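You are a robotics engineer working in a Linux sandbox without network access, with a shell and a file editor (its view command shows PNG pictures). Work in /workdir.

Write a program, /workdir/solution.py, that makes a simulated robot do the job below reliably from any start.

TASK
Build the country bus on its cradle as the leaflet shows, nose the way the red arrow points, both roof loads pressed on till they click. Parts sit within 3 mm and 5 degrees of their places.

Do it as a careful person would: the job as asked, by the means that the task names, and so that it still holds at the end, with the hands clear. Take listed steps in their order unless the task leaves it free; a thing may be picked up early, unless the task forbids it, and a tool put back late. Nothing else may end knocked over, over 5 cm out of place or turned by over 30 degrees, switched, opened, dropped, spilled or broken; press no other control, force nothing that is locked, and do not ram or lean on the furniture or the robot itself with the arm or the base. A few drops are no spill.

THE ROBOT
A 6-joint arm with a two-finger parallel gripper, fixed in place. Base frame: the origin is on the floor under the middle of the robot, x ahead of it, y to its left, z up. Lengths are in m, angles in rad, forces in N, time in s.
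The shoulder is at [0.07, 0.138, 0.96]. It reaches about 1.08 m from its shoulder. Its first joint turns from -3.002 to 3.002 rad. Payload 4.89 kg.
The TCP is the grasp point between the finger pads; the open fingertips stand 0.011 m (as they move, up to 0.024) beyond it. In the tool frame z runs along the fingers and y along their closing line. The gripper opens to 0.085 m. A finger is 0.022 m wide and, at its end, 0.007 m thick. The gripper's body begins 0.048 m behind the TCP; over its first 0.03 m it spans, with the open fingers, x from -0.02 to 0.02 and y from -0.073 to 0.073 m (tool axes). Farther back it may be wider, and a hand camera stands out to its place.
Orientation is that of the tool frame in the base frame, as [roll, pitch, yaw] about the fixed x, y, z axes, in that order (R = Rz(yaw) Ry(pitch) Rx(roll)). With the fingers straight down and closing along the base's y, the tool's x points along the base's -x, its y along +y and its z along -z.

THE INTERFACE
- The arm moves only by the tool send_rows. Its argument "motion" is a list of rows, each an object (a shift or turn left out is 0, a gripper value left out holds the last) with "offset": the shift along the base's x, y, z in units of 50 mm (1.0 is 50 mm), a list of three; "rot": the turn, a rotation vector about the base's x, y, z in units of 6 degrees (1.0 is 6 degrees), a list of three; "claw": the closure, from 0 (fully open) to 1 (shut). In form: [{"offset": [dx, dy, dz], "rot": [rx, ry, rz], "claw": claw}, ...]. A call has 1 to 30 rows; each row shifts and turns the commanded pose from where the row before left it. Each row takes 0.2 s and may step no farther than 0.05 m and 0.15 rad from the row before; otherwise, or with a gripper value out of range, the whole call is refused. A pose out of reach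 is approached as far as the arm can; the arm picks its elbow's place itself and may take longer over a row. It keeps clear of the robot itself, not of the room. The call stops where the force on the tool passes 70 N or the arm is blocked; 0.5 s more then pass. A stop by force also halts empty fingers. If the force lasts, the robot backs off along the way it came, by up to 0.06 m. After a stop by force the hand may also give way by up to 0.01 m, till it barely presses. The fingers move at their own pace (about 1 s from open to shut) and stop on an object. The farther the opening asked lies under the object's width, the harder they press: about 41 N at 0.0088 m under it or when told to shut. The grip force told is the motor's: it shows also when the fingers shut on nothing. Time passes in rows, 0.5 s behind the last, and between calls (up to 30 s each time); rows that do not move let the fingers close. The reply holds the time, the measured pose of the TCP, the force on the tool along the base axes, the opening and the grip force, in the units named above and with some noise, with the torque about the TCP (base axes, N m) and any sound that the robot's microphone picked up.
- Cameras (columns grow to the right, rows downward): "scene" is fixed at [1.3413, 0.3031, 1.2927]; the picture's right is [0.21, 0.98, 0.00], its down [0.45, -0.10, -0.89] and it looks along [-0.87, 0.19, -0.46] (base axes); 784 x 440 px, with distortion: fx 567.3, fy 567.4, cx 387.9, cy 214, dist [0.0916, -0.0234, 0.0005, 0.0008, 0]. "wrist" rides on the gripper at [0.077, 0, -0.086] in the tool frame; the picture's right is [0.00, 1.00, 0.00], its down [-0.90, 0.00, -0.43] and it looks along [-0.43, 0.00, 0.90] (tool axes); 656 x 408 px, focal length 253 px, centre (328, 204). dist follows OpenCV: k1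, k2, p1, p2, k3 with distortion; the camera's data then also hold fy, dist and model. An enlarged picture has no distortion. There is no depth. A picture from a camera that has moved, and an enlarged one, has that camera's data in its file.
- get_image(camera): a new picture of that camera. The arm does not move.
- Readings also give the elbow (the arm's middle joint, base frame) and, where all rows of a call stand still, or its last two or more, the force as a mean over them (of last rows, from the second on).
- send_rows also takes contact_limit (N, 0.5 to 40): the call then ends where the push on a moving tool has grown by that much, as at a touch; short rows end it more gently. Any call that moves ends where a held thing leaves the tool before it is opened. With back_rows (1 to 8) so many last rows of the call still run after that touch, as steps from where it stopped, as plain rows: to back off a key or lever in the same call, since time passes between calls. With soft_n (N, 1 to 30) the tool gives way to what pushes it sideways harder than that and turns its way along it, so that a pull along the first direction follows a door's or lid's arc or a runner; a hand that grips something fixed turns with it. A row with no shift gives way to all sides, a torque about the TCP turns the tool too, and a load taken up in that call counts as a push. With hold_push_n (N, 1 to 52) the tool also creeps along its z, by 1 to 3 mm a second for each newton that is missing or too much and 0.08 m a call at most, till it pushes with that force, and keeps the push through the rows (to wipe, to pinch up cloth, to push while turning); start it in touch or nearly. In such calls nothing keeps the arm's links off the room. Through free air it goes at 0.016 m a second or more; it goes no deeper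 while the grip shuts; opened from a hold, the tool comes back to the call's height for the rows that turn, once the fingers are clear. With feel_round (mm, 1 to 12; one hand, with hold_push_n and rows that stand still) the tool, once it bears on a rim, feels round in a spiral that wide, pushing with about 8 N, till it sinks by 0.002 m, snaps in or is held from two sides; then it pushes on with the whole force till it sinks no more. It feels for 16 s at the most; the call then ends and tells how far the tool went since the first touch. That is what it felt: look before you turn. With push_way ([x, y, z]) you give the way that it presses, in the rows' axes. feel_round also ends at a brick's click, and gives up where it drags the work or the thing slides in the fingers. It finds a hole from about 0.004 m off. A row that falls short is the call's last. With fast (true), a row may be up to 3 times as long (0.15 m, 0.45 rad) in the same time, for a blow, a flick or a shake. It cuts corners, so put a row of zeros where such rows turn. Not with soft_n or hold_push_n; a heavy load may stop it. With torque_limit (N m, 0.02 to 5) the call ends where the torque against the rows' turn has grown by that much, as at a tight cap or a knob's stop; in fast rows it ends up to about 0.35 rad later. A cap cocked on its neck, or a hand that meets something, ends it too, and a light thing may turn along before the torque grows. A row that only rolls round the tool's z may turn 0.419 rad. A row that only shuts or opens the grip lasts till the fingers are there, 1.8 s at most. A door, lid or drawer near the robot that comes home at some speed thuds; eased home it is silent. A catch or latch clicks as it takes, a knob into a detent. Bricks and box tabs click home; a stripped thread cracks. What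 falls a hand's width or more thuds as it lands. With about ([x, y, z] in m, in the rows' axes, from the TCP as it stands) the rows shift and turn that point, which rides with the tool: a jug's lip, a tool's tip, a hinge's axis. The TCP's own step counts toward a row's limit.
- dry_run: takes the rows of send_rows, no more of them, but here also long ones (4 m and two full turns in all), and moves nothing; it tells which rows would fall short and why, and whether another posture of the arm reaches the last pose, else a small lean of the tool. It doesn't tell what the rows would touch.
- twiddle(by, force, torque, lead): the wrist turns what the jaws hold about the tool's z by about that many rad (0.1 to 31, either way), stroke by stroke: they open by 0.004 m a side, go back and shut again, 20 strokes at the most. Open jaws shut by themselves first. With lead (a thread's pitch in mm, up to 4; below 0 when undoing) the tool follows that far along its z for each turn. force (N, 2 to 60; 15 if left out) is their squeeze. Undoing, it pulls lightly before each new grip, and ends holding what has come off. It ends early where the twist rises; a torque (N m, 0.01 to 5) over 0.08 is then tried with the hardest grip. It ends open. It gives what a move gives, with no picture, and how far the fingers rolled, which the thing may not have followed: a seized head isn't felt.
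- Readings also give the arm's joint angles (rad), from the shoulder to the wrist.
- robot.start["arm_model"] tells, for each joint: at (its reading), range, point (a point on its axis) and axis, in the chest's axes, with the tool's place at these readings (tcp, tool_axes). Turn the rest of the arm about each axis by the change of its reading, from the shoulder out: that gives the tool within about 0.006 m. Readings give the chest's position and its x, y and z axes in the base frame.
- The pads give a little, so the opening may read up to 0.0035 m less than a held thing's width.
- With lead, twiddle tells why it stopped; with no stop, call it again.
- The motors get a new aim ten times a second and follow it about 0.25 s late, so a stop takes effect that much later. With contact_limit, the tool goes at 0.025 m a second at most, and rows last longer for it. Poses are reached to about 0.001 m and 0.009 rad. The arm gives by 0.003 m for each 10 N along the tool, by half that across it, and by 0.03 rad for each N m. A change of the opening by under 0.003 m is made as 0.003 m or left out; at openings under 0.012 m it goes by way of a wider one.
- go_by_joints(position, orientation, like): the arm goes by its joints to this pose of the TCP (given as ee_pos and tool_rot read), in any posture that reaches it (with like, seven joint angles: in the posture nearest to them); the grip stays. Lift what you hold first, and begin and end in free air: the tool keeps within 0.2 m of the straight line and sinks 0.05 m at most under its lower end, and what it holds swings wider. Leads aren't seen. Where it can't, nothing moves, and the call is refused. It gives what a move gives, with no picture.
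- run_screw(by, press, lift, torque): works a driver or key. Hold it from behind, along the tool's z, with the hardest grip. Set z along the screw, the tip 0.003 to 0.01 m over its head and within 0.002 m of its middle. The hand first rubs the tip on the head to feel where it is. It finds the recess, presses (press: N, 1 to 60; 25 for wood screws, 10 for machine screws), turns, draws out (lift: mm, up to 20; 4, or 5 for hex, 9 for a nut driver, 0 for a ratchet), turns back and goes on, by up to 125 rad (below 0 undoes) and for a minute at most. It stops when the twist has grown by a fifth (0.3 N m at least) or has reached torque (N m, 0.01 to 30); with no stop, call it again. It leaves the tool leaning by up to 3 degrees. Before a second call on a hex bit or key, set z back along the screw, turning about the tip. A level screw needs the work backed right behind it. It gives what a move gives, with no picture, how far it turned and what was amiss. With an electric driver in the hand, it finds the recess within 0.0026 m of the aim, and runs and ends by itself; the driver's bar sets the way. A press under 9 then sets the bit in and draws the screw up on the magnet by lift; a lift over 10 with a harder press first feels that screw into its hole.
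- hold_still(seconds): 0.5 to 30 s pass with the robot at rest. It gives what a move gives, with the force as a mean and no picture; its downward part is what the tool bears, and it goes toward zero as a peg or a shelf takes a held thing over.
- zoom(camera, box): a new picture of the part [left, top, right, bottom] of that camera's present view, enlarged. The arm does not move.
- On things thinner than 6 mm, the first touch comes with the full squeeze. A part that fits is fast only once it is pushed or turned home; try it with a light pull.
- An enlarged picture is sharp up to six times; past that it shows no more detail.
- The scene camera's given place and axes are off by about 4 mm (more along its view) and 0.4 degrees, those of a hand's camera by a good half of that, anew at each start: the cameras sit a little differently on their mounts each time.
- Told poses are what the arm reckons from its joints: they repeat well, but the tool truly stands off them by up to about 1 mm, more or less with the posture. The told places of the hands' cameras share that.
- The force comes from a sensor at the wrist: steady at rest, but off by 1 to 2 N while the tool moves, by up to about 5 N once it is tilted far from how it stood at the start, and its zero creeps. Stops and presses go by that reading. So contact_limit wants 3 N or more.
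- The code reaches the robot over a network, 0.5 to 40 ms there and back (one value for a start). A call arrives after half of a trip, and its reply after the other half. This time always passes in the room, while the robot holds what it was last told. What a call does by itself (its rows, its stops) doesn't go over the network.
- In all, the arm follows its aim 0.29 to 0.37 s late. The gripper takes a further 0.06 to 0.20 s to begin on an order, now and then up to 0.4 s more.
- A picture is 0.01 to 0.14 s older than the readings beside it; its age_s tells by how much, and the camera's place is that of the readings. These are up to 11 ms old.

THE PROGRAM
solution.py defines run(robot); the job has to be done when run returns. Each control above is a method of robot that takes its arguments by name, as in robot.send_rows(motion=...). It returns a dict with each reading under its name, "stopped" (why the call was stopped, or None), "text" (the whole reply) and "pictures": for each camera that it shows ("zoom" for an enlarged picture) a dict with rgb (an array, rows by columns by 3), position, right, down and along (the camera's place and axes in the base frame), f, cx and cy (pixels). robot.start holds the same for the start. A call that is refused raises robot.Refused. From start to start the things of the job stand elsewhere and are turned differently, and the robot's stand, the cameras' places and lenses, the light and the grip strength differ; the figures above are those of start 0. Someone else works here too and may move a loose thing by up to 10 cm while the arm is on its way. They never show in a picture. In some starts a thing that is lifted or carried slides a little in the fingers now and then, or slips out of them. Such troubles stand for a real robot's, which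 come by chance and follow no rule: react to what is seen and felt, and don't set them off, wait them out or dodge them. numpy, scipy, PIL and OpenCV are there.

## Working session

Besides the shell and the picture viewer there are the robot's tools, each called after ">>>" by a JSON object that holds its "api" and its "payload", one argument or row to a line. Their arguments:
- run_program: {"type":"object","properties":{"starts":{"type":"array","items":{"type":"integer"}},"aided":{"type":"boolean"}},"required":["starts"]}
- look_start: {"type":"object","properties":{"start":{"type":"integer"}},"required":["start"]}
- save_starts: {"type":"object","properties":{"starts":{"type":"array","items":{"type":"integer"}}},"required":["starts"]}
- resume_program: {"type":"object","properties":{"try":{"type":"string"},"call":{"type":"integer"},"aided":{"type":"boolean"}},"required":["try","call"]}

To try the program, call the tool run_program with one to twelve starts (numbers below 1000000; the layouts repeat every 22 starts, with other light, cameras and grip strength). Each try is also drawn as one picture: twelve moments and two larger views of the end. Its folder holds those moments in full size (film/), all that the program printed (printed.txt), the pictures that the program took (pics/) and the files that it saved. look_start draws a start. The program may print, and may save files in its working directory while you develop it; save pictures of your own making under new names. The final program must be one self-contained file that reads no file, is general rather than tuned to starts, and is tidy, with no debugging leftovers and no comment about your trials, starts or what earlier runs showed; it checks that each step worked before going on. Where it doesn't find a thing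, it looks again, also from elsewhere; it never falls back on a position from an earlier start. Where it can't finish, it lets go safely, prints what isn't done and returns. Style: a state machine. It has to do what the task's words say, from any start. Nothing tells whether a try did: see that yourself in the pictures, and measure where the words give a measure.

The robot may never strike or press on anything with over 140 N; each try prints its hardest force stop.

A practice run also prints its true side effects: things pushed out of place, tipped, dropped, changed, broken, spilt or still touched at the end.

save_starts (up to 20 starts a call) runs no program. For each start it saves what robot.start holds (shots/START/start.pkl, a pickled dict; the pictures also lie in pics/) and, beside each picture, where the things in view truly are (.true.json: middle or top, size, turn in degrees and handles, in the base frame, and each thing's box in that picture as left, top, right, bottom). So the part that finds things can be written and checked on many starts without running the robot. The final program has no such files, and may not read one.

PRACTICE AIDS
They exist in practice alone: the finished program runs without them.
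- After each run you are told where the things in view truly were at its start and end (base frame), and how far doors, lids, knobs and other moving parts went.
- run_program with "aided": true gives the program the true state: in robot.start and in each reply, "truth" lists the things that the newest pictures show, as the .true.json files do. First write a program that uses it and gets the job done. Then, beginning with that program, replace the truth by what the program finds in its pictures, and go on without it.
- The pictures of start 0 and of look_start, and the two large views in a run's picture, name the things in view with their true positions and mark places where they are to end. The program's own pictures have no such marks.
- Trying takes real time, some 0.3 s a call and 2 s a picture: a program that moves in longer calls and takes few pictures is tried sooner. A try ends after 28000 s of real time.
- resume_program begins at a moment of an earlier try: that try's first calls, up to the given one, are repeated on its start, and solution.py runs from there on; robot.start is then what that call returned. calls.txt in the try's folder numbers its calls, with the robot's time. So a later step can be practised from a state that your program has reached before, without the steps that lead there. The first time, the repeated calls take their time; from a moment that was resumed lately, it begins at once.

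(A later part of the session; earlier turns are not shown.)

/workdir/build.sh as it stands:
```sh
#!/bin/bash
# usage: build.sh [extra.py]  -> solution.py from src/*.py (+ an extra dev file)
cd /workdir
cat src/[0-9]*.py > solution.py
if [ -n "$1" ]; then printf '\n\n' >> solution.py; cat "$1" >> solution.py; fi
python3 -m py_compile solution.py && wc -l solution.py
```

```bash
cd /workdir && cat src/40_arm.py src/50_planner.py
```

```text
# ---------------------------------------------------------------- the arm

DOWN = np.diag([-1.0, 1.0, -1.0])
JOINT_CAP = 25 * MM
ROW_SHIFT, ROW_TURN, MOST_ROWS = 50 * MM, 6 * DEG, 30


class Trouble(Exception):
    """A step did not go as it should; the job may try it again."""


class NoWay(Trouble):
    """There is no clear way to a pose, or the arm does not reach it; nothing has been touched."""


class Chain:
    """The arm's kinematics in its elbow-up posture, from the model in the first readings."""

    def __init__(self, start):
        model, chest = start["arm_model"], pose(start["chest position"], np.array(start["chest axes"]).T)
        real = [k for k, axis in enumerate(model["axis"]) if any(axis)]
        points = apply(chest, np.array(model["point"])[real])
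        axes = np.array(model["axis"])[real] @ chest[:3, :3].T
        tool = pose(apply(chest, np.array(model["tcp"])), chest[:3, :3] @ np.array(model["tool_axes"]).T)
        wrist = points[4] + axes[4] * ((points[5] - points[4]) @ axes[4])
        self.base, self.ranges = points[0], np.array(model["range"])[real]
        self.side, self.elbow_side = (wrist - self.base) @ axes[1], (points[2] - self.base) @ axes[1]
        self.upper, self.fore = (norm(np.cross(points[k + 1] - points[k], axes[1])) for k in (1, 2))
        self.wrist, self.flange = norm(wrist - points[4]), (tool[:3, 3] - wrist) @ tool[:3, 2]

    def solve(self, T):
        """For tool poses: the joint angles, their least distance from trouble, and the links' ends."""
        x, z = T[..., :3, 0], T[..., :3, 2]
        wrist = T[..., :3, 3] - self.flange * z
        away = np.maximum(np.linalg.norm((wrist - self.base)[..., :2], axis=-1), self.side)
        swing = np.arctan2(wrist[..., 1] - self.base[1], wrist[..., 0] - self.base[0]) - np.arcsin(self.side / away)
        out = np.stack([np.cos(swing), np.sin(swing), 0 * swing], -1)
        side = np.cross(Z, out)
        link = unit(np.cross(z, side))
        knuckle = wrist - self.wrist * link
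        ahead, above = ((knuckle - self.base) * out).sum(-1), (knuckle - self.base)[..., 2]
        cosine = (ahead ** 2 + above ** 2 - self.upper ** 2 - self.fore ** 2) / (2 * self.upper * self.fore)
        bend = np.arccos(np.clip(cosine, -1, 1))
        lean = np.arctan2(ahead, above) - np.arctan2(self.fore * np.sin(bend), self.upper + self.fore * np.cos(bend))
        joints = np.stack([swing, lean, bend, lean + bend + np.arctan2(link[..., 2], (link * out).sum(-1)),
                           np.arccos(np.clip((z * side).sum(-1), -1, 1)),
                           np.arctan2((np.cross(x, link) * z).sum(-1), -(link * x).sum(-1))], -1)
        slack = np.minimum(joints - self.ranges[:, 0], self.ranges[:, 1] - joints).min(-1)
        slack = np.minimum.reduce([slack, bend - 0.15, np.sin(joints[..., 4]) - 0.35, 4 * (away - 2 * self.side)])
        elbow = self.base + self.upper * (np.sin(lean)[..., None] * out + np.cos(lean)[..., None] * Z)
        fore_end = knuckle + (self.elbow_side - self.side) * side
        links = np.stack([elbow + self.elbow_side * side, fore_end, fore_end - JOINT_CAP * side, knuckle,
                          knuckle - JOINT_CAP * link, wrist, wrist - JOINT_CAP * z, wrist + 0.07 * z], -2)
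        return joints, slack, links

    def reaches(self, T):
        return self.solve(T)[1] > 0.04

    def arc(self, A, B):
        """Poses from A to B round the robot's base, turning the way that the last joint allows."""
        def polar(T):
            at, tilt = T[:3, 3] - self.base, align(-Z, T[:3, 2])
            R = tilt.T @ T[:3, :3] @ DOWN
            return np.r_[np.hypot(*at[:2]), np.arctan2(at[1], at[0]), at[2], np.arctan2(R[1, 0], R[0, 0]), rotvec(tilt)]

        def cartesian(v):
            at = self.base + [v[0] * np.cos(v[1]), v[0] * np.sin(v[1]), v[2]]
            return pose(at, turn(v[4:]) @ turn(Z * v[3]) @ DOWN)

        start, change = polar(A), polar(B) - polar(A)
        turned = np.diff(self.solve(np.array([A, B]))[0], axis=0)[0]
        change[3] += 2 * np.pi * np.round((turned[0] - turned[5] - change[3]) / (2 * np.pi))
        count = int(max(norm(change[:3]) / 0.03, norm(change[3:]) / 0.12)) + 1
        return [cartesian(start + change * (k + 1) / count) for k in range(count)]


def rows_through(start, path, pace, most_turn=0.13):
    """Rows that lead from the start through the path's poses, each at most pace long."""
    rows = []
    for here, there in zip([start] + list(path), path):
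        delta = difference(there, here)
        count = int(max(norm(delta[:3]) / pace, norm(delta[3:]) / most_turn) - 1e-6) + 1
        row = {"offset": (delta[:3] / count / ROW_SHIFT).tolist()}
        if norm(delta[3:]) > 1e-5:
            row["rot"] = (delta[3:] / count / ROW_TURN).tolist()
        rows += [row] * count
    return rows


class Arm:
    """The robot's controls, with the readings of the latest reply."""

    def __init__(self, robot):
        self.robot, self.chain = robot, Chain(robot.start)
        self.mount, self.cast, self.heard = np.eye(4), None, ""
        self.read(robot.start)

    def read(self, reply):
        self.T = pose(reply["ee_pos"], Rotation.from_euler("xyz", reply["tool_rot"]).as_matrix())
        self.opening = reply["grip_width"]
        self.stopped = reply["stopped"]
        self.heard += " " + str(reply.get("heard", ""))

    def send(self, rows, **options):
        """Runs the rows; tells whether they all ran."""
        aim = self.T[:3, 3]
        for first in range(0, len(rows), MOST_ROWS):
            batch = rows[first:first + MOST_ROWS]
            aim = aim + ROW_SHIFT * np.sum([row.get("offset", [0, 0, 0]) for row in batch], 0)
            self.read(self.robot.send_rows(motion=batch, **options))
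            if self.stopped or norm(self.T[:3, 3] - aim) > 15 * MM:
                return False
        return True

    def follow(self, path, pace=0.045, opening=None, **options):
        """Moves through the poses and comes to rest; tells whether nothing stopped it."""
        rows = rows_through(self.T, path, pace) + [{}, {}]
        if opening is not None:
            rows[0] = dict(rows[0], claw=self.claw(opening))
        return self.send(rows, **options)

    def go(self, path, **options):
        """Like follow, for a path that has to be free and in reach."""
        self.follow(path, **options)
        if self.stopped:
            raise Trouble(f"the arm stopped: {self.stopped}")
        if norm(difference(path[-1], self.T) * [1, 1, 1, 0.1, 0.1, 0.1]) > 5 * MM:
            raise NoWay("the arm fell short")

    def feel(self, T, limit, pace=5 * MM):
        """Moves slowly to the pose; tells whether it got there without touching anything."""
        return self.follow([T], pace, contact_limit=limit)

    def clicked(self):
        """Whether a click has been heard since this was last asked."""
        heard, self.heard = self.heard, ""
        return "snap" in heard or "click" in heard

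    @staticmethod
    def claw(opening):
        return float(np.clip(1 - opening / FULL_OPENING, 0, 1))

    def set_opening(self, opening):
        self.send([{"claw": self.claw(opening)}, {}])

    def scene_picture(self):
        return Picture(self.robot.get_image(camera="scene")["pictures"]["scene"], Shot())

    def picture(self):
        shot = Shot(self.mount, [Body(HandShape.at(self.opening), self.T)], self.cast)
        return Picture(self.robot.get_image(camera="wrist")["pictures"]["wrist"], shot)

    def enlarge(self, wide, points, margin):
        """The part of the hand's present picture that has the points in it, with a margin (m)."""
        pixels, depth = wide.project(points)
        pixels = pixels.clip(0, wide.size)
        span = np.ptp(pixels, axis=0) + 2 * margin * wide.f / np.median(depth)
        size = wide.size * np.clip((span / wide.size).max(), 1 / 6, 1)
        corner = np.clip((pixels.min(0) + pixels.max(0) - size) / 2, 0, wide.size - size)
        box = np.r_[corner, corner + size]
        picture = Picture(self.robot.zoom(camera="wrist", box=box.tolist())["pictures"]["zoom"], wide.shot)
        left, top, right, bottom = np.round(box).astype(int)
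        picture.grey = wide.grey * picture.rgb.mean((0, 1)) / np.maximum(wide.rgb[top:bottom, left:right].mean((0, 1)), 1)
        return picture


# ---------------------------------------------------------------- keeping clear

AMPLE = 20 * MM
LINK_RADIUS = 52 * MM
EASY_REACH = 0.6


class Obstacles:
    """The table's level and points on all that stands on it, each with a margin to keep from it."""

    def __init__(self, chain, table, points, margins):
        self.chain, self.table = chain, table
        self.points, self.margins = points.astype(np.float32), margins.astype(np.float32)
        self.tree = cKDTree(points)

    def near(self, place):
        """Those that can matter to a hand at that place."""
        keep = np.linalg.norm((self.points - place)[:, :2], axis=1) < 0.5
        return Obstacles(self.chain, self.table, self.points[keep], self.margins[keep])

    def gap(self, T, opening, load=None):
        """The room round the arm, the hand and a solid that it holds, up to what is ample."""
        return self.tightest(T, opening, load)[0]

    def tightest(self, T, opening, load=None):
        """The gap, and the point that is nearest to the hand if that is what sets it."""
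        hand, links = HandShape.at(opening), self.chain.solve(T)[2]
        corners = hand.corners if load is None else np.vstack([hand.corners, load.corners])
        bones = np.linspace(links[:-1], links[1:], 9).reshape(-1, 3)
        room = min(AMPLE, (corners @ T[2, :3]).min() + T[2, 3] - self.table - 1.5 * MM,
                   min(bones[:, 2].min() - self.table, self.tree.query(bones, distance_upper_bound=0.1)[0].min()) - LINK_RADIUS)
        if room < 0:
            return room, None
        local = (self.points - T[:3, 3].astype(np.float32)) @ T[:3, :3].astype(np.float32)
        close = np.flatnonzero(inside(local, corners.min(0), corners.max(0)))
        local, culprit = local[close], None
        folded = np.c_[local[:, 0], np.abs(local[:, 1]), local[:, 2]]
        for solid, points in [(solid, folded) for solid in hand.half] + ([(load, local)] if load else []):
            which = np.flatnonzero(inside(points, solid.low, solid.high))
            gaps = solid.depth(points[which]) - self.margins[close[which]]
            if gaps.min(initial=room) < room:
                room, culprit = gaps.min(), self.points[close[which[np.argmin(gaps)]]]
        return room, culprit

    def blocks_view(self, eye, target, spare):
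        """Whether something stands on the line of sight, up to the spare distance from its end."""
        line = np.linspace(eye, target + unit(eye - target) * spare, 40)
        return self.tree.query(line, distance_upper_bound=0.01)[0].min() < 6 * MM


def inside(points, low, high, margin=AMPLE + 5 * MM):
    """Which of the points are within the margin of the box."""
    result = np.ones(len(points), bool)
    for k in (2, 0, 1):
        result &= np.abs(points[:, k] - (low[k] + high[k]) / 2) < (high[k] - low[k]) / 2 + margin
    return result


def transit(obstacles, start, end, opening, load=None):
    """The lowest clear path that rises from the start, swings over and comes down on the end.

    A long one stays high enough to pass over a loose part that is not where it is thought to be.
    """
    chain, spare, aloft = obstacles.chain, 10 * MM if load is None else 18 * MM, copy.copy(obstacles)
    if norm((end - start)[:2, 3]) > 50 * MM:
        aloft.table += 40 * MM

    def within_reach(T):
        outward = unit((T[:3, 3] - chain.base) * [1, 1, 0])
        tries = np.array([shifted(T, outward * k * 3 * MM) for k in sorted(range(-50, 25), key=abs)])
        return tries[np.argmax(chain.reaches(tries))]

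    def rise(T, height):
        """Poses straight up from T as far as the arm reaches there, and from then on along the edge of its reach."""
        steps = [shifted(T, Z * up) for up in np.linspace(0, max(0.0, height - T[2, 3]), 11)[1:]]
        straight = np.argmin(np.r_[chain.reaches(np.array(steps)), False])
        return [within_reach(step) for step in steps[max(straight - 1, 0):]]

    least_slack = min(0.04, chain.solve(start)[1] - 0.02)
    for height in min(start[2, 3], end[2, 3]) + np.array([0, 15, 30, 45, 60, 80, 100, 130, 170, 220, 300]) * MM:
        up, down = rise(start, height), rise(end, height)
        over = [up[-1]] + [within_reach(T) for T in chain.arc(up[-1], down[-1])]
        if chain.solve(np.array(over))[1].min() > least_slack and all(aloft.gap(T, opening, load) > spare for T in over) \
                and all(obstacles.gap(T, opening, load) > 0 for T in up[1:] + down[1:]):
            return up[:-1] + over + down[-2::-1] + [end]
    raise NoWay("there is no clear way for the arm")


def way_out(T):
    """The direction, as nearly up as can be, in which open fingers slide off what is between them."""
    return unit(Z - T[:3, 1] * T[2, 1])


def hover(obstacles, T, way, opening, load=None):
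    """The nearest pose that way from T with room to spare all round."""
    for rise in np.arange(0, 0.2, 5 * MM):
        if obstacles.gap(shifted(T, way * rise), opening, load) > (12 * MM if load is None else 18 * MM):
            return shifted(T, way * rise)
    raise NoWay("there is no room over the place")


def fingertips_on(obstacles, now, point, way):
    """A clear tool pose in which the closed fingertips touch the point, to push it that way."""
    downward = way[2] < -0.5
    ahead = unit((point - obstacles.chain.base) * [1, 1, 0]) if downward else way
    corners = np.array(list(itertools.product((-11 * MM, 11 * MM), (-7 * MM, 7 * MM), [tip_reach(0)])))
    for lean in np.array([0, 8, 16, 24, 36, 48] if downward else [25, 15, 35, 8, 45]) * DEG:
        axes = [turn(np.cross(ahead, Z) * lean) @ turn(Z * (np.arctan2(ahead[1], ahead[0]) + yaw * DEG)) @ DOWN
                for yaw in range(0, 360, 15 if downward else 45)]
        for R in sorted(axes, key=lambda R: norm(rotvec(R @ now[:3, :3].T))):
            tips = corners @ R.T
            T = pose(point - tips[tips @ way > (tips @ way).max() - 3.5 * MM].mean(0), R)
            ends = np.array([T, shifted(T, -15 * MM * way), shifted(T, 40 * MM * Z - 15 * MM * way)])
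            if obstacles.chain.solve(ends)[1].min() > 0.1 and min(obstacles.gap(end, 0) for end in ends) > 3 * MM:
                return T
    raise NoWay("there is no clear way to press there")


def way_into_the_open(obstacles, tool, cloud, length):
    """The level shift of that length which frees a thing most, with the tool riding on it."""
    walls = cKDTree(obstacles.points[obstacles.points[:, 2] > cloud[:, 2].min() + 3 * MM])

    def merit(shift):
        room = [min(walls.query(cloud[::5] + shift * share)[0].min(), length) for share in (0.2, 0.5, 1)]
        return sum(room) - 0.5 * abs(norm((tool[:3, 3] + shift - obstacles.chain.base)[:2]) - EASY_REACH)

    for shift in sorted((T[:3, 0] * length for T in turns(Z, 16)), key=merit, reverse=True):
        path = [shifted(tool, shift * share) for share in (0.3, 0.6, 1)]
        if all(obstacles.chain.reaches(T) and obstacles.gap(T, 0) > 0 for T in path):
            return shift
    raise NoWay("there is no way into the open")


SIGHT = turn(-Y * 10 * DEG) @ Z


def viewpoint(obstacles, now, opening, target, distance, wanted, size, lengthwise=np.zeros(3)):
    """A clear tool pose from which the camera sees the target, near one of the wanted directions.

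    The picture's long side is laid lengthwise where that is given.
    """
    options = []
    for yaw, lean, share in itertools.product(range(0, 360, 15), (-35, -20, -10, 0, 10, 20, 30, 40), (1, 1.25, 1.6)):
        R = turn(Z * yaw * DEG) @ turn(-Y * lean * DEG) @ DOWN
        cost = np.arccos((np.array(wanted) @ R @ SIGHT).max().clip(-1, 1)) * 4 + abs(lean) / 60 + 2 * (share - 1)
        cost += norm(np.cross(R[:, 1], lengthwise))
        options.append((cost, pose(target - R @ (SIGHT * distance * share + LENS[:3, 3]), R)))
    costs, poses = (np.array(column) for column in zip(*options))
    joints, slack, _ = obstacles.chain.solve(poses)
    costs += 0.3 * np.abs(joints[:, 5] - obstacles.chain.solve(now)[0][5]) + 2 * np.maximum(0.3 - slack, 0)
    for k in np.argsort(costs):
        T = poses[k]
        if slack[k] > 0.1 and obstacles.gap(T, opening) > 15 * MM \
                and not obstacles.blocks_view(apply(T, LENS[:3, 3]), target, size):
            return T
    raise NoWay("there is no clear place to look from")


# ---------------------------------------------------------------- choosing grips

def openings_for(width):
    return [max(width + spare * MM, 14 * MM) for spare in (14, 9, 5)]


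class Grips:
    """Tool poses in a thing's own frame, with the width that each takes and a cost."""
    known = {}

    def __init__(self, kind, poses, widths, costs):
        self.kind, self.poses, self.widths = kind, np.array(poses), np.array(widths)
        self.costs, self.spares = np.array(costs, np.float32), {}

    @classmethod
    def of(cls, kind):
        if kind not in cls.known:
            cls.known[kind] = cls(kind, *zip(*(grip for site in kind.sites for grip in cls._at_site(kind, site))))
        return cls.known[kind]

    @classmethod
    def as_held(cls, kind, in_hand, width):
        """The one grip in which the thing is held now."""
        grips = cls(kind, [inverse(in_hand)], [width], [0.0])
        grips.spares[0] = openings_for(width)
        return grips

    @staticmethod
    def _at_site(kind, site):
        at, width, y = np.array(site.at) * MM, site.width * MM, site.axis
        grid = np.array(list(itertools.product(np.arange(-39, 40, 2) * MM, repeat=2))) @ [np.roll(y, 1), np.roll(y, 2)]
        solid = [kind.model.colour_at(at + grid + s * y * (width / 2 - 0.8 * MM)) != "" for s in (-1, 1)]
        face, rows = grid[solid[0] & solid[1]], []
        spare = np.zeros((1, 3))
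        if site.curved:
            across = np.cross(unit(rotvec(kind.twins[1])), y)
            spare = np.array([across, -across]) * 3.5 * MM
            face = face - np.outer(face @ across, across)
        for angle in range(0, 360, 10):
            z = turn(y * angle * DEG) @ np.roll(y, 1)
            x = np.cross(y, z)
            for bite, side in itertools.product((10, 7, 4, 2, -1), (0, -4, 4, -8, 8)):
                points = (face + spare[:, None]) / MM
                area = 4 * np.sum(((np.abs(points @ x - side) < 11) & (np.abs(points @ z - bite + 18) < 18)).all(0))
                tcp = at + x * side * MM + z * (bite * MM - tip_reach(width))
                rows += [(pose(tcp, np.array([s * x, s * y, z]).T), area, abs(side) / 20 + (10 - bite) / 30) for s in (-1, 1)]
        best = min(250, max(area for _, area, _ in rows))
        return [(T, width, site.cost + cost + 2 * max(0, 1 - area / best) ** 2)
                for T, area, cost in rows if area > 0.18 * best]

    def clears(self, T, opening):
        """Whether the hand, at that pose in the thing's frame, is clear of the thing."""
        local = apply(inverse(T), self.kind.model.cloud)
        local[:, 1] = np.abs(local[:, 1])
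        return all(solid.depth(local[inside(local, solid.low, solid.high, MM)]).min(initial=1) > 0.7 * MM
                   for solid in HandShape.at(opening).half)

    def openings(self, grip):
        """The openings, widest first, with which the hand gets round the thing for that grip."""
        if grip not in self.spares:
            T, width = self.poses[grip], self.widths[grip]
            closes = self.clears(T, width + 3 * MM)
            self.spares[grip] = [opening for opening in openings_for(width) if closes and self.clears(T, opening)]
            if not self.spares[grip]:
                self.costs[grip] = np.inf
        return self.spares[grip]


class Stance:
    """A pose in which a thing is taken or left, and the cost of each grip of it there.

    The costs begin as bounds from reach and lean alone; settle adds the check for room.
    A thing that is left on an edge falls into another stance, its sequel.
    """

    def __init__(self, grips, T, obstacles, standoff=np.zeros(3), cost=0.0, sequel=None):
        self.grips, self.T, self.obstacles, self.standoff, self.cost = grips, T, obstacles, standoff, cost
        self.frames, self.opening, self.sequel = T @ grips.kind.twins, {}, sequel or self
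        x, y, z = (self.frames[:, 2, :3] @ grips.poses[:, :3, k].T for k in range(3))
        height = self.frames[:, 2, :] @ grips.poses[:, :, 3].T - obstacles.table
        tips = height + z * tip_reach(grips.widths) - 11 * MM * np.abs(x) - (grips.widths / 2 + 9 * MM) * np.abs(y)
        housing = height - 72 * MM * z + np.minimum(112 * MM * x, -54 * MM * x)
        twin, grip = np.nonzero((z < -0.15) & (np.abs(y) < 0.88) & (tips > 1.5 * MM) & (housing > 5 * MM))
        tools = self.frames[twin] @ grips.poses[grip]
        lifted = tools + pose(standoff + Z * 40 * MM) - np.eye(4)
        slack = np.minimum(obstacles.chain.solve(tools)[1], obstacles.chain.solve(lifted)[1])
        lean = np.arccos(-z[twin, grip].clip(-1, 1))
        self.costs = np.full(z.shape, np.inf, np.float32)
        self.costs[twin, grip] = np.where(
            slack > 0.06, 0.5 * (lean / (30 * DEG)) ** 2 + 6 * y[twin, grip] ** 2 + 3 * np.maximum(0.3 - slack, 0), np.inf)
        self.best = self.costs.min(0)

    def shun(self, failures):
        """Makes the grips dear that put the tool much where it was when something failed."""
        for T in failures:
            tools = inverse(T) @ self.frames[:, None] @ self.grips.poses
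            turned = np.arccos(((np.trace(tools[..., :3, :3], axis1=2, axis2=3) - 1) / 2).clip(-1, 1))
            self.costs += 2 * ((turned < 25 * DEG) & (np.linalg.norm(tools[..., :3, 3], axis=2) < 20 * MM))
        self.best = self.costs.min(0)
        return self

    def tool(self, grip):
        """The tool's pose and opening for a grip that has been settled."""
        twin = int(np.argmin(self.costs[:, grip]))
        return self.frames[twin] @ self.grips.poses[grip], self.opening[twin, grip]

    def settle(self, grip):
        """The grip's true cost here, found by checking its cheapest ways for room."""
        while True:
            twin = int(np.argmin(self.costs[:, grip]))
            if (twin, grip) in self.opening or np.isinf(self.costs[twin, grip]):
                self.best[grip] = self.costs[twin, grip]
                return self.best[grip]
            penalty, self.opening[twin, grip] = self._room(self.frames[twin], grip)
            self.costs[twin, grip] += penalty

    def _room(self, frame, grip):
        """A cost for the want of room round the hand, and the opening that has the least."""
        T, width, gap = frame @ self.grips.poses[grip], self.grips.widths[grip], self.obstacles.gap
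        if not self.grips.openings(grip):
            return np.inf, None
        room, culprit = self.obstacles.tightest(T, width)
        if room <= 0:
            self._rule_out(culprit)
            return np.inf, None
        room, options = min(room, gap(shifted(T, self.standoff), width)), [(np.inf, None)]
        for opening in self.grips.openings(grip):
            least = min(room, gap(T, opening))
            cost = max(0, 1 - least / (5 * MM)) ** 2 + 0.6 * max(0, 1 - (opening - width) / (14 * MM))
            above = [shifted(T, way_out(T) * rise * MM) for rise in (12, 30, 55, 80)]
            if least > 0 and cost < options[-1][0] and all(
                    gap(A, opening) > 0 and self.grips.clears(inverse(frame) @ A, opening) for A in above):
                options.append((cost, opening))
        return options[-1]

    def _rule_out(self, point):
        """Drops every grip in which the hand would stand where that point is."""
        if point is None:
            return
        for width in np.unique(self.grips.widths):
            twin, grip = np.nonzero(np.isfinite(self.costs) & (self.grips.widths == width))
            seen = np.einsum("kij,ki->kj", self.frames[:, :3, :3], point - self.frames[:, :3, 3])[twin]
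            local = np.einsum("kij,ki->kj", self.grips.poses[grip, :3, :3], seen - self.grips.poses[grip, :3, 3])
            local[:, 1] = np.abs(local[:, 1])
            hit = np.any([solid.depth(local) < 0.8 * MM for solid in HandShape.at(width).half], 0)
            self.costs[twin[hit], grip[hit]] = np.inf
        self.best = self.costs.min(0)


REGRASP_COST = 5.0


def cheapest_route(grips, start, stops, goal):
    """The cost of the cheapest way from start to goal by the stops, and its (stance, grip, stance) legs."""
    onward, via = [grips.costs + goal.best], [None]
    leave, take = np.array([stop.best for stop in stops]), np.array([stop.sequel.best for stop in stops])
    for _ in range(2 if stops else 0):
        via.append((take + onward[-1]).min(1) + [REGRASP_COST + stop.cost for stop in stops])
        onward.append(grips.costs + (leave + via[-1][:, None].astype(np.float32)).min(0))
    totals = np.array(onward) + start.best
    hops, grip = np.unravel_index(np.argmin(totals), totals.shape)
    cost, legs = totals[hops, grip], []
    for left in range(hops, 0, -1):
        stop = stops[int(np.argmin(leave[:, grip] + via[left]))]
        legs.append((start, int(grip), stop))
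        start, grip = stop.sequel, np.argmin(stop.sequel.best + onward[left - 1])
    return cost, legs + [(start, int(grip), goal)]


def best_route(grips, start, stops, goal):
    """A cheap route that has room all along, as its cost and its first leg."""
    best, patience = (np.inf, None), 0.0
    for _ in range(1500):
        cost, legs = cheapest_route(grips, start, stops, goal)
        if cost + patience >= best[0]:
            break
        cost = -REGRASP_COST
        for here, grip, there in legs:
            cost += there.settle(grip) + there.cost + REGRASP_COST
            cost += here.settle(grip) + grips.costs[grip] if np.isfinite(cost) else 0
        if cost < best[0]:
            best = cost, legs[0]
        patience += 0.005 * np.isfinite(best[0])
    return best
```

```bash
cd /workdir && cat src/60_world.py src/70_eyes.py; cat tmp/dev.py
```

```text
# ---------------------------------------------------------------- what is known of the table

WORK_AREA = np.array([0.58, 0.40])


class World:
    """The table, the bodies that have been recognised on it, and the clutter that has not."""

    def __init__(self, chain):
        self.chain, self.cradle, self.bodies = chain, None, []
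        self.relief, self.ground = np.zeros((0, 3)), np.zeros((0, 3))
        self.headroom, self._clutter = 0.29, None
        self.built, self.lost, self.seats = [], {}, []

    @property
    def table(self):
        return self.cradle.T[2, 3]

    def add(self, body):
        self.bodies.append(body)
        self.account_for(body.cloud())

    def forget(self, body):
        """Drops a body that is not where it was, and notes where to begin looking for it."""
        self.bodies.remove(body)
        self.lost[body.kind] = body.middle()
        if body in self.built:
            self.built.remove(body)

    def loose(self):
        return [body for body in self.bodies if body.kind in KIT and body not in self.built]

    def lacks(self, kind):
        return sum(body.kind is kind for body in self.bodies) < kind.count

    def others(self, body):
        return [other for other in self.bodies if other is not body]

    def open_seats(self, kind):
        """Bodies of the kind as they would stand in those of its seats that are not yet filled."""
        seats = [Body(kind, seat.T) for seat in self.seats if seat.kind is kind]
        return [seat for seat in seats if not any(seat.cuts(body) for body in self.built if body.kind is kind)]

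    def account_for(self, cloud):
        """Notes that a known thing has stood there, so that its place is table and not clutter."""
        self.ground = np.vstack([self.ground, cloud[::7]])
        self._clutter = None

    def add_relief(self, points):
        local = apply(inverse(self.cradle.T), points)
        self.relief = np.vstack([self.relief, points[(local[:, 2] > 12 * MM) & (np.abs(local[:, :2]) < 0.8).all(1)]])
        self._clutter = None

    def clutter(self):
        """Columns of points under the relief that no known thing accounts for."""
        if self._clutter is None:
            strange = cKDTree(self.ground[:, :2]).query(self.relief[:, :2], distance_upper_bound=0.02)[0] > 18 * MM
            local = apply(inverse(self.cradle.T), self.relief[strange])
            self._clutter = apply(self.cradle.T, columns(local))
        return self._clutter

    def tall_clutter(self):
        """A search tree of the clutter that stands higher than any part."""
        clutter = self.clutter()
        tops = cKDTree(clutter[clutter[:, 2] > self.table + 80 * MM, :2])
        return cKDTree(clutter[tops.query(clutter[:, :2])[0] < MM])

    def obstacles(self, without=None):
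        """All but the given body. What has been built is measured well and gets a small margin."""
        clouds = [(body.cloud(), 1.0 * MM if body in self.built else 2 * MM) for body in self.others(without)]
        clouds.append((self.clutter(), 5 * MM))
        return Obstacles(self.chain, self.table + self.headroom, np.vstack([cloud for cloud, _ in clouds]),
                         np.concatenate([np.full(len(cloud), margin) for cloud, margin in clouds]))

    def in_work_area(self, place):
        return (np.abs(apply(inverse(self.cradle.T), place)[:2]) < WORK_AREA).all()

    def levels(self, place, eye, without=None):
        """The heights of the table and of the upward faces on which a thing seen at that place may lie."""
        heights = [self.table]
        for body in self.others(without):
            skin = apply(body.T, body.model.skin[body.model.skin_normals @ body.T[2, :3] > 0.95])
            aside = [np.linalg.norm(np.cross(skin + 15 * MM * Z - place, way), axis=1) for way in (Z, unit(eye - place))]
            near = skin[np.minimum(*aside) < 15 * MM, 2]
            for height in np.sort(near):
                if np.sum(np.abs(near - height) < MM) > 5 and np.abs(np.array(heights) - height).min() > 4 * MM:
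                    heights.append(height)
        return heights

    def within_table(self, places):
        """How far the places lie inside the part of the table on which things have been seen."""
        outline = ConvexHull(self.ground[:, :2]).equations
        return -(places[:, :2] @ outline[:, :2].T + outline[:, 2]).max(1)

    def free_spots(self, body, count):
        """The roomiest places on the table that are in easy reach."""
        low, high, radius = self.ground.min(0), self.ground.max(0), body.model.radius
        spots = np.array(list(itertools.product(np.arange(low[0], high[0], 0.015), np.arange(low[1], high[1], 0.015))))
        within_table = self.within_table(spots)
        room = cKDTree(self.obstacles(body).points[:, :2]).query(spots)[0]
        away = np.linalg.norm(spots - self.chain.base[:2], axis=1)
        merit = (np.minimum(room - radius, 0.09) + 0.3 * np.minimum(within_table - radius, 0.02)
                 - 0.5 * np.maximum(np.abs(away - EASY_REACH) - 0.1, 0) - 0.05 * np.linalg.norm(spots - body.middle()[:2], axis=1))
        merit[(room < min(radius, 35 * MM)) | (within_table < min(radius, 35 * MM) / 2)] = -np.inf
        chosen = []
        while len(chosen) < count and np.isfinite(merit.max()):
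            chosen.append(spots[np.argmax(merit)])
            merit[np.linalg.norm(spots - chosen[-1], axis=1) < 0.08] = -np.inf
        return chosen


def columns(points):
    """Fills the space under the points. A tall thing is taken to be as tall all along its length."""
    cell, half = 8 * MM, 101
    top, index = np.zeros((2 * half, 2 * half), np.float32), np.floor(points[:, :2] / cell).astype(int) + half
    voxels, counts = np.unique(np.c_[index, np.round(points[:, 2] / cell)].astype(int), axis=0, return_counts=True)
    np.maximum.at(top, tuple(voxels[counts >= 4, :2].T), voxels[counts >= 4, 2] * cell)
    labels, _ = ndimage.label(ndimage.binary_dilation(top > 0))
    area, tallest = np.bincount(labels[top > 0], minlength=labels.max() + 1), np.zeros(labels.max() + 1)
    np.maximum.at(tallest, labels, top)
    top[(area < np.where(tallest < 30 * MM, 16, 6))[labels]] = 0
    top = ndimage.grey_closing(top, 5)
    labels, count = ndimage.label(ndimage.binary_dilation(top > 0.09, iterations=2))
    everywhere = np.argwhere(top >= 0)
    for label in range(1, count + 1):
        cells = np.argwhere((labels == label) & (top > 0.09))
        if len(cells) > 60:
            axes = np.linalg.svd(cells - cells.mean(0), full_matrices=False)[2].T
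            along, across = (cells @ axes).T
            u, v = (everywhere @ axes).T
            covered = (u > along.min() - 1) & (u < along.max() + 1) & (v > across.min()) & (v < across.max())
            profile = [top[tuple(cells[np.abs(across - place) < 1].T)].max(initial=0) for place in v[covered]]
            np.maximum.at(top, tuple(everywhere[covered].T), profile)
    cells = np.argwhere(top > 0)
    heights = top[tuple(cells.T)]
    return np.vstack([np.c_[(cells + 0.5 - half) * cell, heights - drop][heights > drop] for drop in np.arange(0, 0.4, 0.025)])


# ---------------------------------------------------------------- looking

SURE, LIKELY, DOUBTFUL = 0.5, 0.36, 0.22
TABLE_HEIGHTS = np.arange(0.55, 0.95, 0.025)
SURVEY_STATIONS = [(0.36, -0.16), (0.03, -0.16), (-0.3, -0.16), (-0.3, 0.14), (0.03, 0.14), (0.36, 0.14)]
UPRIGHT = leeway(20 * MM, [0.05 * DEG, 0.05 * DEG, 5 * DEG])
IN_SEAT = leeway([0.7 * MM, 0.7 * MM, 0.25 * MM], 0.6 * DEG)
ARM_ERROR = leeway(0.2 * MM, 0.04 * DEG)


def in_fingers(tool, slide, swing):
    """The leeway of a thing that can slide and swing between the pads."""
    return leeway([slide, 0.5 * MM, slide], [0.4 * DEG, swing, 0.4 * DEG], tool)


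def slants(R, slope, ways=(X, Y, -X, -Y)):
    """Directions of sight that go down at that slope, along the given ways in the axes R."""
    return [unit(slope * unit(R[:3, :3] @ way * [1, 1, 0]) - Z) for way in ways]


def open_views(body, others, ways):
    """Those directions of sight from which the others hide least of the body."""
    skin, normals, shares = apply(body.T, body.model.skin[::5]), body.model.skin_normals[::5] @ body.T[:3, :3].T, []
    for way in ways:
        points = skin[normals @ way < 0]
        hidden = [hidden_by(other.model.solids, other.T, body.middle() - 0.2 * way, points) for other in others
                  if norm(other.middle() - body.middle()) < other.model.radius + 0.15]
        shares.append(1 - np.mean(np.any(hidden, 0)))
    return [way for way, share in zip(ways, shares) if share >= 0.8 * max(shares)]


def best_of(bodies):
    return max(bodies, key=lambda body: body.quality, default=Body(CRADLE, np.eye(4)))


def cradle_in(picture, enlarge=None):
    """The likeliest cradle in a picture, at any table height."""
    found = []
    for place in leads(picture, CRADLE, 1 - explained(picture, ()), TABLE_HEIGHTS.mean())[:6]:
        if norm(place[:2]) < 1.3:
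            closer = enlarge(picture, place[None], 1.5 * CRADLE.model.radius) if enlarge else picture
            found += recognise(closer, CRADLE, place, TABLE_HEIGHTS, (), UPRIGHT)
    return best_of(found)


class Eyes:
    """Takes the hand's camera where it is needed, and keeps the world's bodies true to its pictures."""

    def __init__(self, arm, world):
        self.arm, self.world, self.hunches, self.last_look = arm, world, [], None

    def look_at(self, target, distance, wanted=(-Z,), size=None, **options):
        arm, obstacles = self.arm, self.world.obstacles()
        T = viewpoint(obstacles, arm.T, arm.opening, target, distance, wanted, size or distance, **options)
        path = transit(obstacles, arm.T, T, arm.opening)
        with contextlib.suppress(NoWay):
            arm.go(path)
        return arm.picture()

    def locate_cradle(self):
        """Looks down from high up: where the fixed camera has the cradle, and else all round the robot."""
        arm, chain = self.arm, self.arm.chain
        high = chain.base[2] + 0.25
        arm.go([shifted(arm.T, Z * (high - arm.T[2, 3]))])
        for sweep in np.array([0, 50, 100, 150, -50, -100, -150]) * DEG:
            hint, places = cradle_in(arm.scene_picture()), [chain.base + 0.6 * turn(Z * sweep) @ X]
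            for place in ([hint.middle()] if hint.quality > DOUBTFUL else []) + places:
                out = (place - chain.base) * [1, 1, 0]
                at = chain.base + unit(out) * np.clip(norm(out), 0.45, 0.7)
                with contextlib.suppress(NoWay):
                    arm.go(chain.arc(arm.T, pose(np.r_[at[:2], high], turn(Z * np.arctan2(out[1], out[0])) @ DOWN)))
                picture = arm.picture()
                cradle = cradle_in(picture, arm.enlarge)
                if cradle.quality > LIKELY:
                    arm.cast = picture.shot.cast
                    return cradle
        return None

    def calibrate(self, distance):
        """Measures the cradle, and the camera's place on the hand, from four sides."""
        cradle, pictures = self.world.cradle, []
        for way in slants(cradle.T, 0.5):
            wide = self.look_at(cradle.middle(), distance, [way], 0.05)
            pictures.append(self.arm.enlarge(wide, cradle.cloud(), 15 * MM))
        for reach in (8 * MM, 2 * MM):
            fit(pictures, {cradle: UPRIGHT}, others=self.world.bodies, reach=reach, slip=leeway(0.3 * MM, 0.03 * DEG),
                mount=leeway(4 * MM, 0.3 * DEG))
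        rivals = [cradle, Body(CRADLE, spun(CRADLE, cradle.T, np.pi))]
        for rival in rivals:
            rival.quality = quality(pictures, rival, self.world.others(cradle))
        cradle.T = best_of(rivals).T
        if best_of(rivals).quality < LIKELY:
            raise Trouble("the cradle is not clear in the pictures")

    def survey(self):
        """Maps the table round the cradle from pairs of pictures, and recognises what lies there."""
        arm, world = self.arm, self.world
        for station in SURVEY_STATIONS:
            first = self.look_at(apply(world.cradle.T, np.r_[station, 0]), 0.425, lengthwise=world.cradle.T[:3, 0])
            aside = arm.T[:3, :2] @ [20 * MM, 35 * MM] * [1, 1, 0]
            arm.go([max((shifted(arm.T, s * aside) for s in (-1, 1)), key=lambda T: arm.chain.solve(T)[1])])
            second = arm.picture()
            world.add_relief(stereo_points(first, second, world.table))
            self.search(second, [RACK] + KIT)

    def search(self, wide, kinds, leaning=False):
        """Follows the picture's leads to the missing things of these kinds."""
        world, eye, tall = self.world, wide.camera()[:3, 3], self.world.tall_clutter()
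        for kind in filter(world.lacks, kinds):
            for seat in world.open_seats(kind):
                colours, seen = colour_support([wide], seat, world.bodies)
                if colours > 0.5 and seen > 0.05:
                    picture = self.arm.enlarge(wide, seat.cloud(), 15 * MM)
                    fit([picture], {seat: FREE}, others=world.bodies, reach=3 * MM)
                    seat.quality = quality([picture], seat, world.bodies, True)
                    self.note(seat)
            places = [place for place in leads(wide, kind, 1 - explained(wide, world.bodies), world.table)
                      if world.in_work_area(place) and norm(place - eye) < 1.6 * (eye[2] - world.table)
                      and in_sight(wide, place + 0.7 * kind.model.radius * np.array([X, Y, -X, -Y]), ()).sum() > 2
                      and tall.query(np.linspace(eye, place, 60))[0].min() > 13 * MM]
            for place in places[:kind.count + 3]:
                if world.lacks(kind):
                    picture = self.arm.enlarge(wide, place[None], 1.4 * kind.model.radius + 12 * MM)
                    levels = world.levels(place, eye)
                    body = best_of(recognise(picture, kind, place, levels, world.bodies))
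                    if leaning and body.quality < SURE:
                        body = best_of([body] + recognise_leaning(picture, kind, place, levels, world.bodies))
                        body.quality = min(body.quality, SURE)
                    self.note(body)

    def is_new(self, body):
        """Whether a body of that kind is missing, and this is none of the known ones."""
        return self.world.lacks(body.kind) and not any(body.cuts(other) for other in self.world.bodies if other.kind is body.kind)

    def note(self, body):
        """Takes a sure sighting as a fact and a doubtful one as a hunch."""
        if body.quality > SURE and self.is_new(body):
            self.world.add(body)
        elif body.quality > DOUBTFUL:
            self.hunches.append(body)

    def follow_hunches(self, kind):
        """Takes a close look at the likeliest of the doubtful sightings of that kind."""
        hunches = sorted((body for body in self.hunches if body.kind is kind), key=lambda body: -body.quality)
        self.hunches = [body for body in self.hunches if body.kind is not kind]
< truncated lines 286-299 >
... += [(place, 0.3, -Z)] + [(place, 0.3, way) for way in slants(world.cradle.T, 0.6, (Y, X, -X))]
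        for way in [-Z] + slants(world.cradle.T, 0.5, (Y, X, -X)) if everywhere else ():
            views += [(apply(world.cradle.T, np.r_[station, 0]), 0.36, way) for station in SURVEY_STATIONS]
        self.follow_hunches(kind)
        for count, (place, distance, way) in enumerate(views):
            if world.lacks(kind):
                with contextlib.suppress(NoWay):
                    self.search(self.look_at(place, distance, [way]), [kind], leaning=count > 0)
                    self.follow_hunches(kind)

    def inspect(self, body):
        """Takes a close look at a body and corrects its pose; tells whether it is there.

        A body that does not show well as lying flat gets a second look from another side.
        """
        kind, world, pictures = body.kind, self.world, []
        others, rivals = world.others(body), [Body(kind, body.T)]
        rivals += [seat for seat in world.open_seats(kind) if norm(seat.middle() - body.middle()) < kind.model.radius + 10 * MM]
        wanted = slants(body.T, 0.7, kind.telling) if kind.telling else slants(world.cradle.T, 0.5)
        for give, enough in ((ON_LEVEL, 0.62), (FREE, LIKELY)):
            try:
                self.last_look = self.look_at(body.middle(), 0.17 + 0.8 * kind.model.radius,
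                                              open_views(body, others, wanted), kind.model.radius + 10 * MM)
            except NoWay:
                break
            pictures.append(self.arm.enlarge(self.last_look, body.cloud(), 20 * MM))
            levels = world.levels(body.middle(), self.last_look.camera()[:3, 3], body)
            rivals += recognise(pictures[-1], kind, body.middle(), levels, others)
            if give is FREE and best_of(rivals).quality < SURE:
                rivals += recognise_leaning(pictures[-1], kind, body.middle(), levels, others)
            for rival in rivals:
                fit(pictures, {rival: give}, others=others, reach=2 * MM if give is ON_LEVEL else 4 * MM)
                sunk = rival.cloud()[:, 2].min() < world.table - 4 * MM
                rival.quality = quality(pictures, rival, others, body in world.bodies) * (0.6 if sunk else 1)
            best = best_of(rivals)
            if best.quality > enough and (give is FREE or self.lies_flat(best, levels)):
                body.T, body.quality = best.T, best.quality
                return True
            if colour_support(pictures, best, others)[0] < 0.35:
                break
            sight = unit(body.middle() - self.last_look.camera()[:3, 3])
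            wanted = [way for way in slants(world.cradle.T, 0.6, [T[:3, 0] for T in turns(Z, 8)])
                      if np.cos(55 * DEG) < way @ sight < np.cos(30 * DEG)] or wanted
        return False

    def confirm(self, body):
        """Inspects a loose body; one that is not there is looked for round about. Tells whether it was there."""
        there = self.inspect(body)
        if not there:
            self.world.forget(body)
            self.track_down(body.kind, everywhere=False)
        return there

    @staticmethod
    def lies_flat(body, levels):
        """Whether the body is in one of its rests on one of the levels."""
        ups = np.array([rest[2, :3] @ body.kind.twins[:, :3, :3] for rest in body.kind.rests]).reshape(-1, 3)
        upright = (ups @ body.T[2, :3]).max() > np.cos((8 if len(body.kind.twins) >= ROUND else 2) * DEG)
        return upright and np.abs(np.array(levels) - body.cloud()[:, 2].min()).min() < 1.5 * MM

    def missed(self):
        """The loose bodies that the last close look should have shown, and did not."""
        world, eye, clutter = self.world, self.last_look.camera()[:3, 3], cKDTree(self.world.clutter())
        near = [body for body in world.loose() if norm(body.middle() - eye) < 0.4
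                and clutter.query(np.linspace(eye, body.middle(), 40))[0].min() > 15 * MM + body.model.radius / 2]
        supports = {body: colour_support([self.last_look], body, world.bodies) for body in near}
        return [body for body, (colours, seen) in supports.items() if seen > 0.12 and colours < 0.3]

    def register(self, pictures, without=None, give=IN_SEAT):
        """Sets the pictures' standpoints by the cradle; returns the built parts' poses as they show."""
        world = self.world
        copies = {body: Body(body.kind, body.T) for body in world.built[1:] if body is not without}
        rest = [body for body in world.bodies if body not in copies]
        fit(pictures, dict.fromkeys(copies.values(), give), [world.cradle], rest, 1.5 * MM, ARM_ERROR)
        return {body: copy.T for body, copy in copies.items()}

    def look_from_here(self, body):
        """A picture from where the arm stands, its part that shows the body, and the built parts' poses."""
        wide = self.arm.picture()
        picture = self.arm.enlarge(wide, body.cloud(), 18 * MM)
        return wide, picture, self.register([wide, picture], body)

    def measure(self, body):
        """Fits a body that has just been put in its seat."""
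        picture = self.look_from_here(body)[1]
        fit([picture], {body: leeway(0.7 * MM, DEG)}, others=self.world.bodies, reach=2 * MM)
        body.quality = quality([picture], body, self.world.bodies, True)

    def measure_held(self, body, gripped, slides):
        """Fits the body in the fingers, from where it was last seen and from where it was gripped.

        It may have slid in one of the given directions; any other shift or a swing has to show much better.
        """
        tool, others = self.arm.T, self.world.others(body)
        wide, picture, built = self.look_from_here(body)

        def rival(start, oddness, view=picture):
            moved, loosely = Body(body.kind, start), oddness > 0.1
            give = in_fingers(tool, 3 * MM, 6 * DEG) if loosely else in_fingers(tool, 0.4 * MM, 0.6 * DEG)
            fit([view], {moved: give}, others=others, reach=(3.5 if loosely else 1.5) * MM)
            moved.quality = quality([view], moved, others, True)
            strayed = 0.0 if loosely else norm(moved.middle() - apply(start, body.model.centre))
            return moved.quality - oddness - 0.04 * strayed / MM, moved

        rivals = [rival(gripped, 0.0), rival(body.T, 0.03)]
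        rivals += [rival(shifted(gripped, way * length * MM), 0.03) for way in slides for length in (2, 3.5, 5, 7, 9, 12, 15)]
        if max(merit for merit, _ in rivals) < 0.65:
            rivals += [rival(shifted(gripped, (tool @ T)[:3, 0] * length * MM), 0.12) for T in turns(Y, 8) for length in (4, 9)]
        for view, swings in ((picture, (5, 13)), (wide, (25, 40, 60, 85))):
            if max(merit for merit, _ in rivals) < LIKELY:
                swung = [tool @ pose(R=turn(side * Y * swing * DEG)) @ inverse(tool) @ gripped for swing in swings for side in (-1, 1)]
                rivals += [rival(shifted(T, slides[-1] * length * MM), 0.2, view) for T in swung for length in (0, 7)]
        best = max(rivals, key=lambda item: item[0])[1]
        body.T, body.quality = best.T, best.quality
        return built

    def look_over_bus(self):
        """Looks at the bus from several sides; returns each built part that is in sight, with how it shows."""
        world, pictures, shown = self.world, [], []
        middle, cloud = apply(world.cradle.T, 70 * MM * Z), np.vstack([body.cloud() for body in world.built])
        side = Y * np.sign(world.cradle.T[:3, 1] @ (middle - self.arm.chain.base))
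        for way in slants(world.cradle.T, 1.4, [X]) + slants(world.cradle.T, 1.0, (side + X, side, side - X)):
            with contextlib.suppress(NoWay):
                pictures.append(self.arm.enlarge(self.look_at(middle, 0.27, [way], 0.14), cloud, 5 * MM))
        for body, T in self.register(pictures, give=leeway(1.5 * MM, 2 * DEG)).items():
            sight = Body(body.kind, T)
            sight.quality = quality(pictures, sight, world.others(body), True)
            if colour_support(pictures, sight, world.others(body))[1] > 0.1:
                shown.append((body, sight))
        return shown
# ---- dev only: tracing
import time as _t, os as _os, pickle as _pk, builtins as _bi
_np=np.set_printoptions(precision=2,suppress=True,linewidth=200)
_S={'t':0,'n':0,'job':None,'pics':[],'drop':False}; _INJECT=0.15; _rng=np.random.default_rng()
_F=[]
def print(*a,**k):
    if not _F: _F.append(open('log.txt','w'))
    _bi.print(*a,file=_F[0],flush=True)
    if str(a[0]).startswith(('Not done','The bus is')): _bi.print(*a)
def _overlay(pic,bodies,others,name):
    im=(255*(pic.rgb[:,:,::-1]/255.)**0.75).astype(np.uint8).copy()
    for b in bodies:
        m=Match(pic,b,others,MM)
        if not m.count: continue
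        for u,f in zip(pic.project(m.points)[0]-0.5,m.found()): cv2.circle(im,tuple(int(round(a*8)) for a in u),8,(0,255,0) if f>0.4 else (0,0,255),-1,cv2.LINE_AA,3)
    _os.makedirs('ov',exist_ok=True); cv2.imwrite(f'ov/{_S["n"]:04d}_{name}.jpg'.replace(' ','_'),im[::-1,::-1])
def _log(*a): print(f'[{_S["t"]:6.1f} #{_S["n"]}]',*a)
def _state_of(j):
    w=j.world; B=w.bodies
    return dict(n=_S['n'],T=j.arm.T,opening=j.arm.opening,mount=j.arm.mount.copy(),bodies=[(b.kind.name,b.T.copy(),b.quality) for b in B],built=[B.index(b) for b in w.built],
        body=B.index(j.body) if j.body in B else None,step=j.steps.index(j.step) if False else [s is j.step for s in j.steps],steps=[B.index(s.body) if s.body in B else None for s in j.steps],ground=w.ground.astype(np.float32),failures=list(j.failures))
def _dump(name,**d):
    _os.makedirs('snap',exist_ok=True); _pk.dump(d,open(f'snap/{name}.pkl'.replace(' ','_'),'wb'))
class _Spy:
    def __init__(s,r): s.r=r; s.start=r.start; s.Refused=r.Refused; s.claw=0.
    def __getattr__(s,k):
        def f(**kw):
            drop=k=='send_rows' and _S['drop'] and len(kw['motion'])>7
            if drop:
                i=int(_rng.integers(3,len(kw['motion'])-2)); m=[dict(r) for r in kw['motion'][:i+2]]; m[i]['claw']=max(0.,s.claw-0.3); kw=dict(kw,motion=m); _S['drop']=False
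            elif k=='send_rows':
                for r in kw['motion']: s.claw=r.get('claw',s.claw)
            rep=getattr(s.r,k)(**kw); _S['n']+=1
            if drop: rep=dict(s.r.send_rows(motion=[{'claw':s.claw},{}]),stopped='injected: the held thing left the tool'); _S['n']+=1
            _S['t']=rep.get('time_s',_S['t'])
            if k in('get_image','zoom'):
                p=rep['pictures']['zoom' if k=='zoom' else kw['camera']]; _S['pics'].append((k,kw,dict(p,rgb=cv2.imencode('.jpg',np.asarray(p['rgb']),[1,97])[1]))); del _S['pics'][:-12]
            if k=='send_rows':
                snd=[l for l in rep['text'].split('\n') if any(w in l.lower() for w in ('sound','click','thud','heard','short'))]
                if rep['stopped'] or snd: _log('   stop:',str(rep['stopped']).replace('the force on the tool changed by as much as was asked','touch').replace('stopped in ','').split(';')[0][:90],kw.get('contact_limit'),'F',np.array(rep['ft_force']),'w',rep['grip_width'],snd or '')
            return rep
        return f
def _wrap(cls,name,after,before=None):
    old=getattr(cls,name)
    def new(self,*a,**k):
        c=_t.process_time()
        if before: before(self,*a,**k)
        try: r=old(self,*a,**k)
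        except Trouble as e:
            _log(name,'TROUBLE',e); raise
        after(self,r,_t.process_time()-c,*a,**k); return r
    new.__name__=name; setattr(cls,name,new)
def _d(A,B,F=None):
    d=difference(A,B); R=(B if F is None else F)[:3,:3]; return np.r_[d[:3]@R/MM,d[3:]@R/DEG]
def _state(name):
    def after(j,r,c,*a,**k):
        x=''
        if name=='plan':
            _dump(f'{_S["n"]:04d}_plan',**_state_of(j))
            if j.leg:
                a_,g,c_=j.leg; Ta,oa=a_.tool(g); Tc,oc=c_.tool(g)
                x=f'w{a_.grips.widths[g]*1e3:.0f} c{a_.grips.costs[g]:.1f}+{a_.best[g]:.1f}+{c_.best[g]:.1f} lean {np.arccos(-Ta[2,2].clip(-1,1))/DEG:.0f}>{np.arccos(-Tc[2,2].clip(-1,1))/DEG:.0f} open {oa*1e3:.0f} seat={j.seated(j.step,c_.T)}'+(' tip' if c_.sequel is not c_ else '')
        if name=='pick' and j.hold is not None:
            x=f'opening {j.arm.opening*1e3:.1f} of {j.hold.width*1e3:.1f}'; _S['ih']=j.hold.in_hand
            _S['drop']=j.step.tries==1 and _rng.random()<_INJECT
        if name=='carry': _S['drop']=False
        if name=='snug': x=str(_S.get('felt'))
        if name=='insert': x=f'{_d(j.body.T,j.hold.target,j.world.cradle.T)}'
        if name=='verify': x=f'{_d(j.body.kind.twin_near(j.body.T,j.seat(j.step)),j.seat(j.step))} q {j.body.quality:.2f}'; _overlay(_S['pic'],[j.body],j.world.bodies,'ver_'+j.body.kind.name)
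        if name=='survey':
            x=' '.join(f'{b.kind.name}:{b.quality:.2f}' for b in j.world.bodies)+f' lacks {[k.name for k in KIT if j.world.lacks(k)]}'; _dump('relief',relief=j.world.relief.astype(np.float32),start={k:v for k,v in j.robot.start.items() if k!='pictures'})
        if name not in('align','carry','release','find') or (r.__name__ not in('insert','align','verify','plan')): _log(name,j.step.kind.name if j.step else '','->',r.__name__ if r else None,f'cpu {c:.1f}',x)
        _S['job']=j
    return after
for _n in 'locate survey find plan pick carry align insert release press verify recover review finish divert make_room lower drag snug'.split():
    if hasattr(Job,_n): _wrap(Job,_n,_state(_n))
_wrap(Eyes,'calibrate',lambda e,r,c,d:_log('  mount',_d(e.arm.mount,np.eye(4)),'cradle',e.world.cradle.T[:3,3]*1e3,round(rotvec(e.world.cradle.T)[2]/DEG,2)))
_ez=Arm.enlarge
def _enl(self,*a):
    _S['pic']=_ez(self,*a); return _S['pic']
Arm.enlarge=_enl
def _pre(e,b,*a,**k):
    _S['pics']=[]; _S['pre']=dict(_state_of(_S['job']),kind=b.kind.name,bT=b.T.copy())
def _insp(e,r,c,b,*a,**k):
    _log('  inspect',b.kind.name,r,f'q {b.quality:.2f}',b.middle()*1e3,'up',b.T[2,:3],f'cpu {c:.1f}')
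    _overlay(_S['pic'],[b],e.world.bodies,'insp_'+b.kind.name)
_wrap(Eyes,'inspect',_insp)
def _meas(e,r,c,b,*a,**k):
    _log('  held',f'q {b.quality:.2f}',_d(inverse(e.arm.T)@b.T,_S['ih'],np.eye(4)),'slip',_S['pic'].shot.slip[:3]*1e3,f'cpu {c:.1f}')
    _overlay(_S['pic'],[b]+e.world.built,e.world.bodies,'held_'+b.kind.name)
    _dump(f'{_S["n"]:04d}_held',pics=_S['pics'],ih=_S['ih'],**_S['pre'])
_wrap(Eyes,'measure_held',_meas,_pre)
def _rev(e,r,c):
    for b,s in r: _log('  review',b.kind.name,_d(b.kind.twin_near(s.T,b.T),b.T),f'q {s.quality:.2f}')
    _overlay(_S['pic'],[s for b,s in r],[],'review')
_wrap(Eyes,'look_over_bus',_rev)
_wrap(World,'forget',lambda w,r,c,b:_log('  forget',b.kind.name,b.middle()*1e3))
_wrap(Eyes,'track_down',lambda e,r,c,k,everywhere:_log('  track_down',k.name,everywhere,'lacks',e.world.lacks(k),f'cpu {c:.1f}'))
_of=Arm.feel
def _feel(self,T,limit,pace=5*MM):
    r=_of(self,T,limit,pace); _S['felt']=(r,(T-self.T)[:3,3]*1e3); return r
Arm.feel=_feel
def run(robot):
    Job(_Spy(robot)).run()
```

```bash
cd /workdir && sed -i 's/_INJECT=0.15/_INJECT=0.0/' tmp/dev.py && ./build.sh tmp/dev.py && grep -n "_INJECT=" solution.py && df -h /workdir | tail -1 && du -sh runs && cat tmp/tr.sh
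```

```text
2655 solution.py
2555:_S={'t':0,'n':0,'job':None,'pics':[],'drop':False}; _INJECT=0.0; _rng=np.random.default_rng()
/dev/vda        252G  9.9G   72G  13% /
8.1G	runs
#!/bin/bash
# troubles and their surroundings, compact
grep -E "TROUBLE|forget|track_down|False|make_room|drag|divert|lower|seat=False|is in place|nowhere|snug|injected|left the" $1/log.txt | grep -vE "^(carry|pick|align|insert|drag|snug):|carry TROUBLE the arm stopped" | sed -E 's/cpu [0-9.]+ ?//; s/ +/ /g; s/ None F.*//; s/^The (.*) is in place./  OK \1/; s/the held thing left the tool/DROP/' | cut -c1-${2:-120} | awk '{k=$0; gsub(/[-0-9.\[\]# ]/,"",k); c[k]++; if (c[k]<=4 || k ~ /OK/) print}'
```

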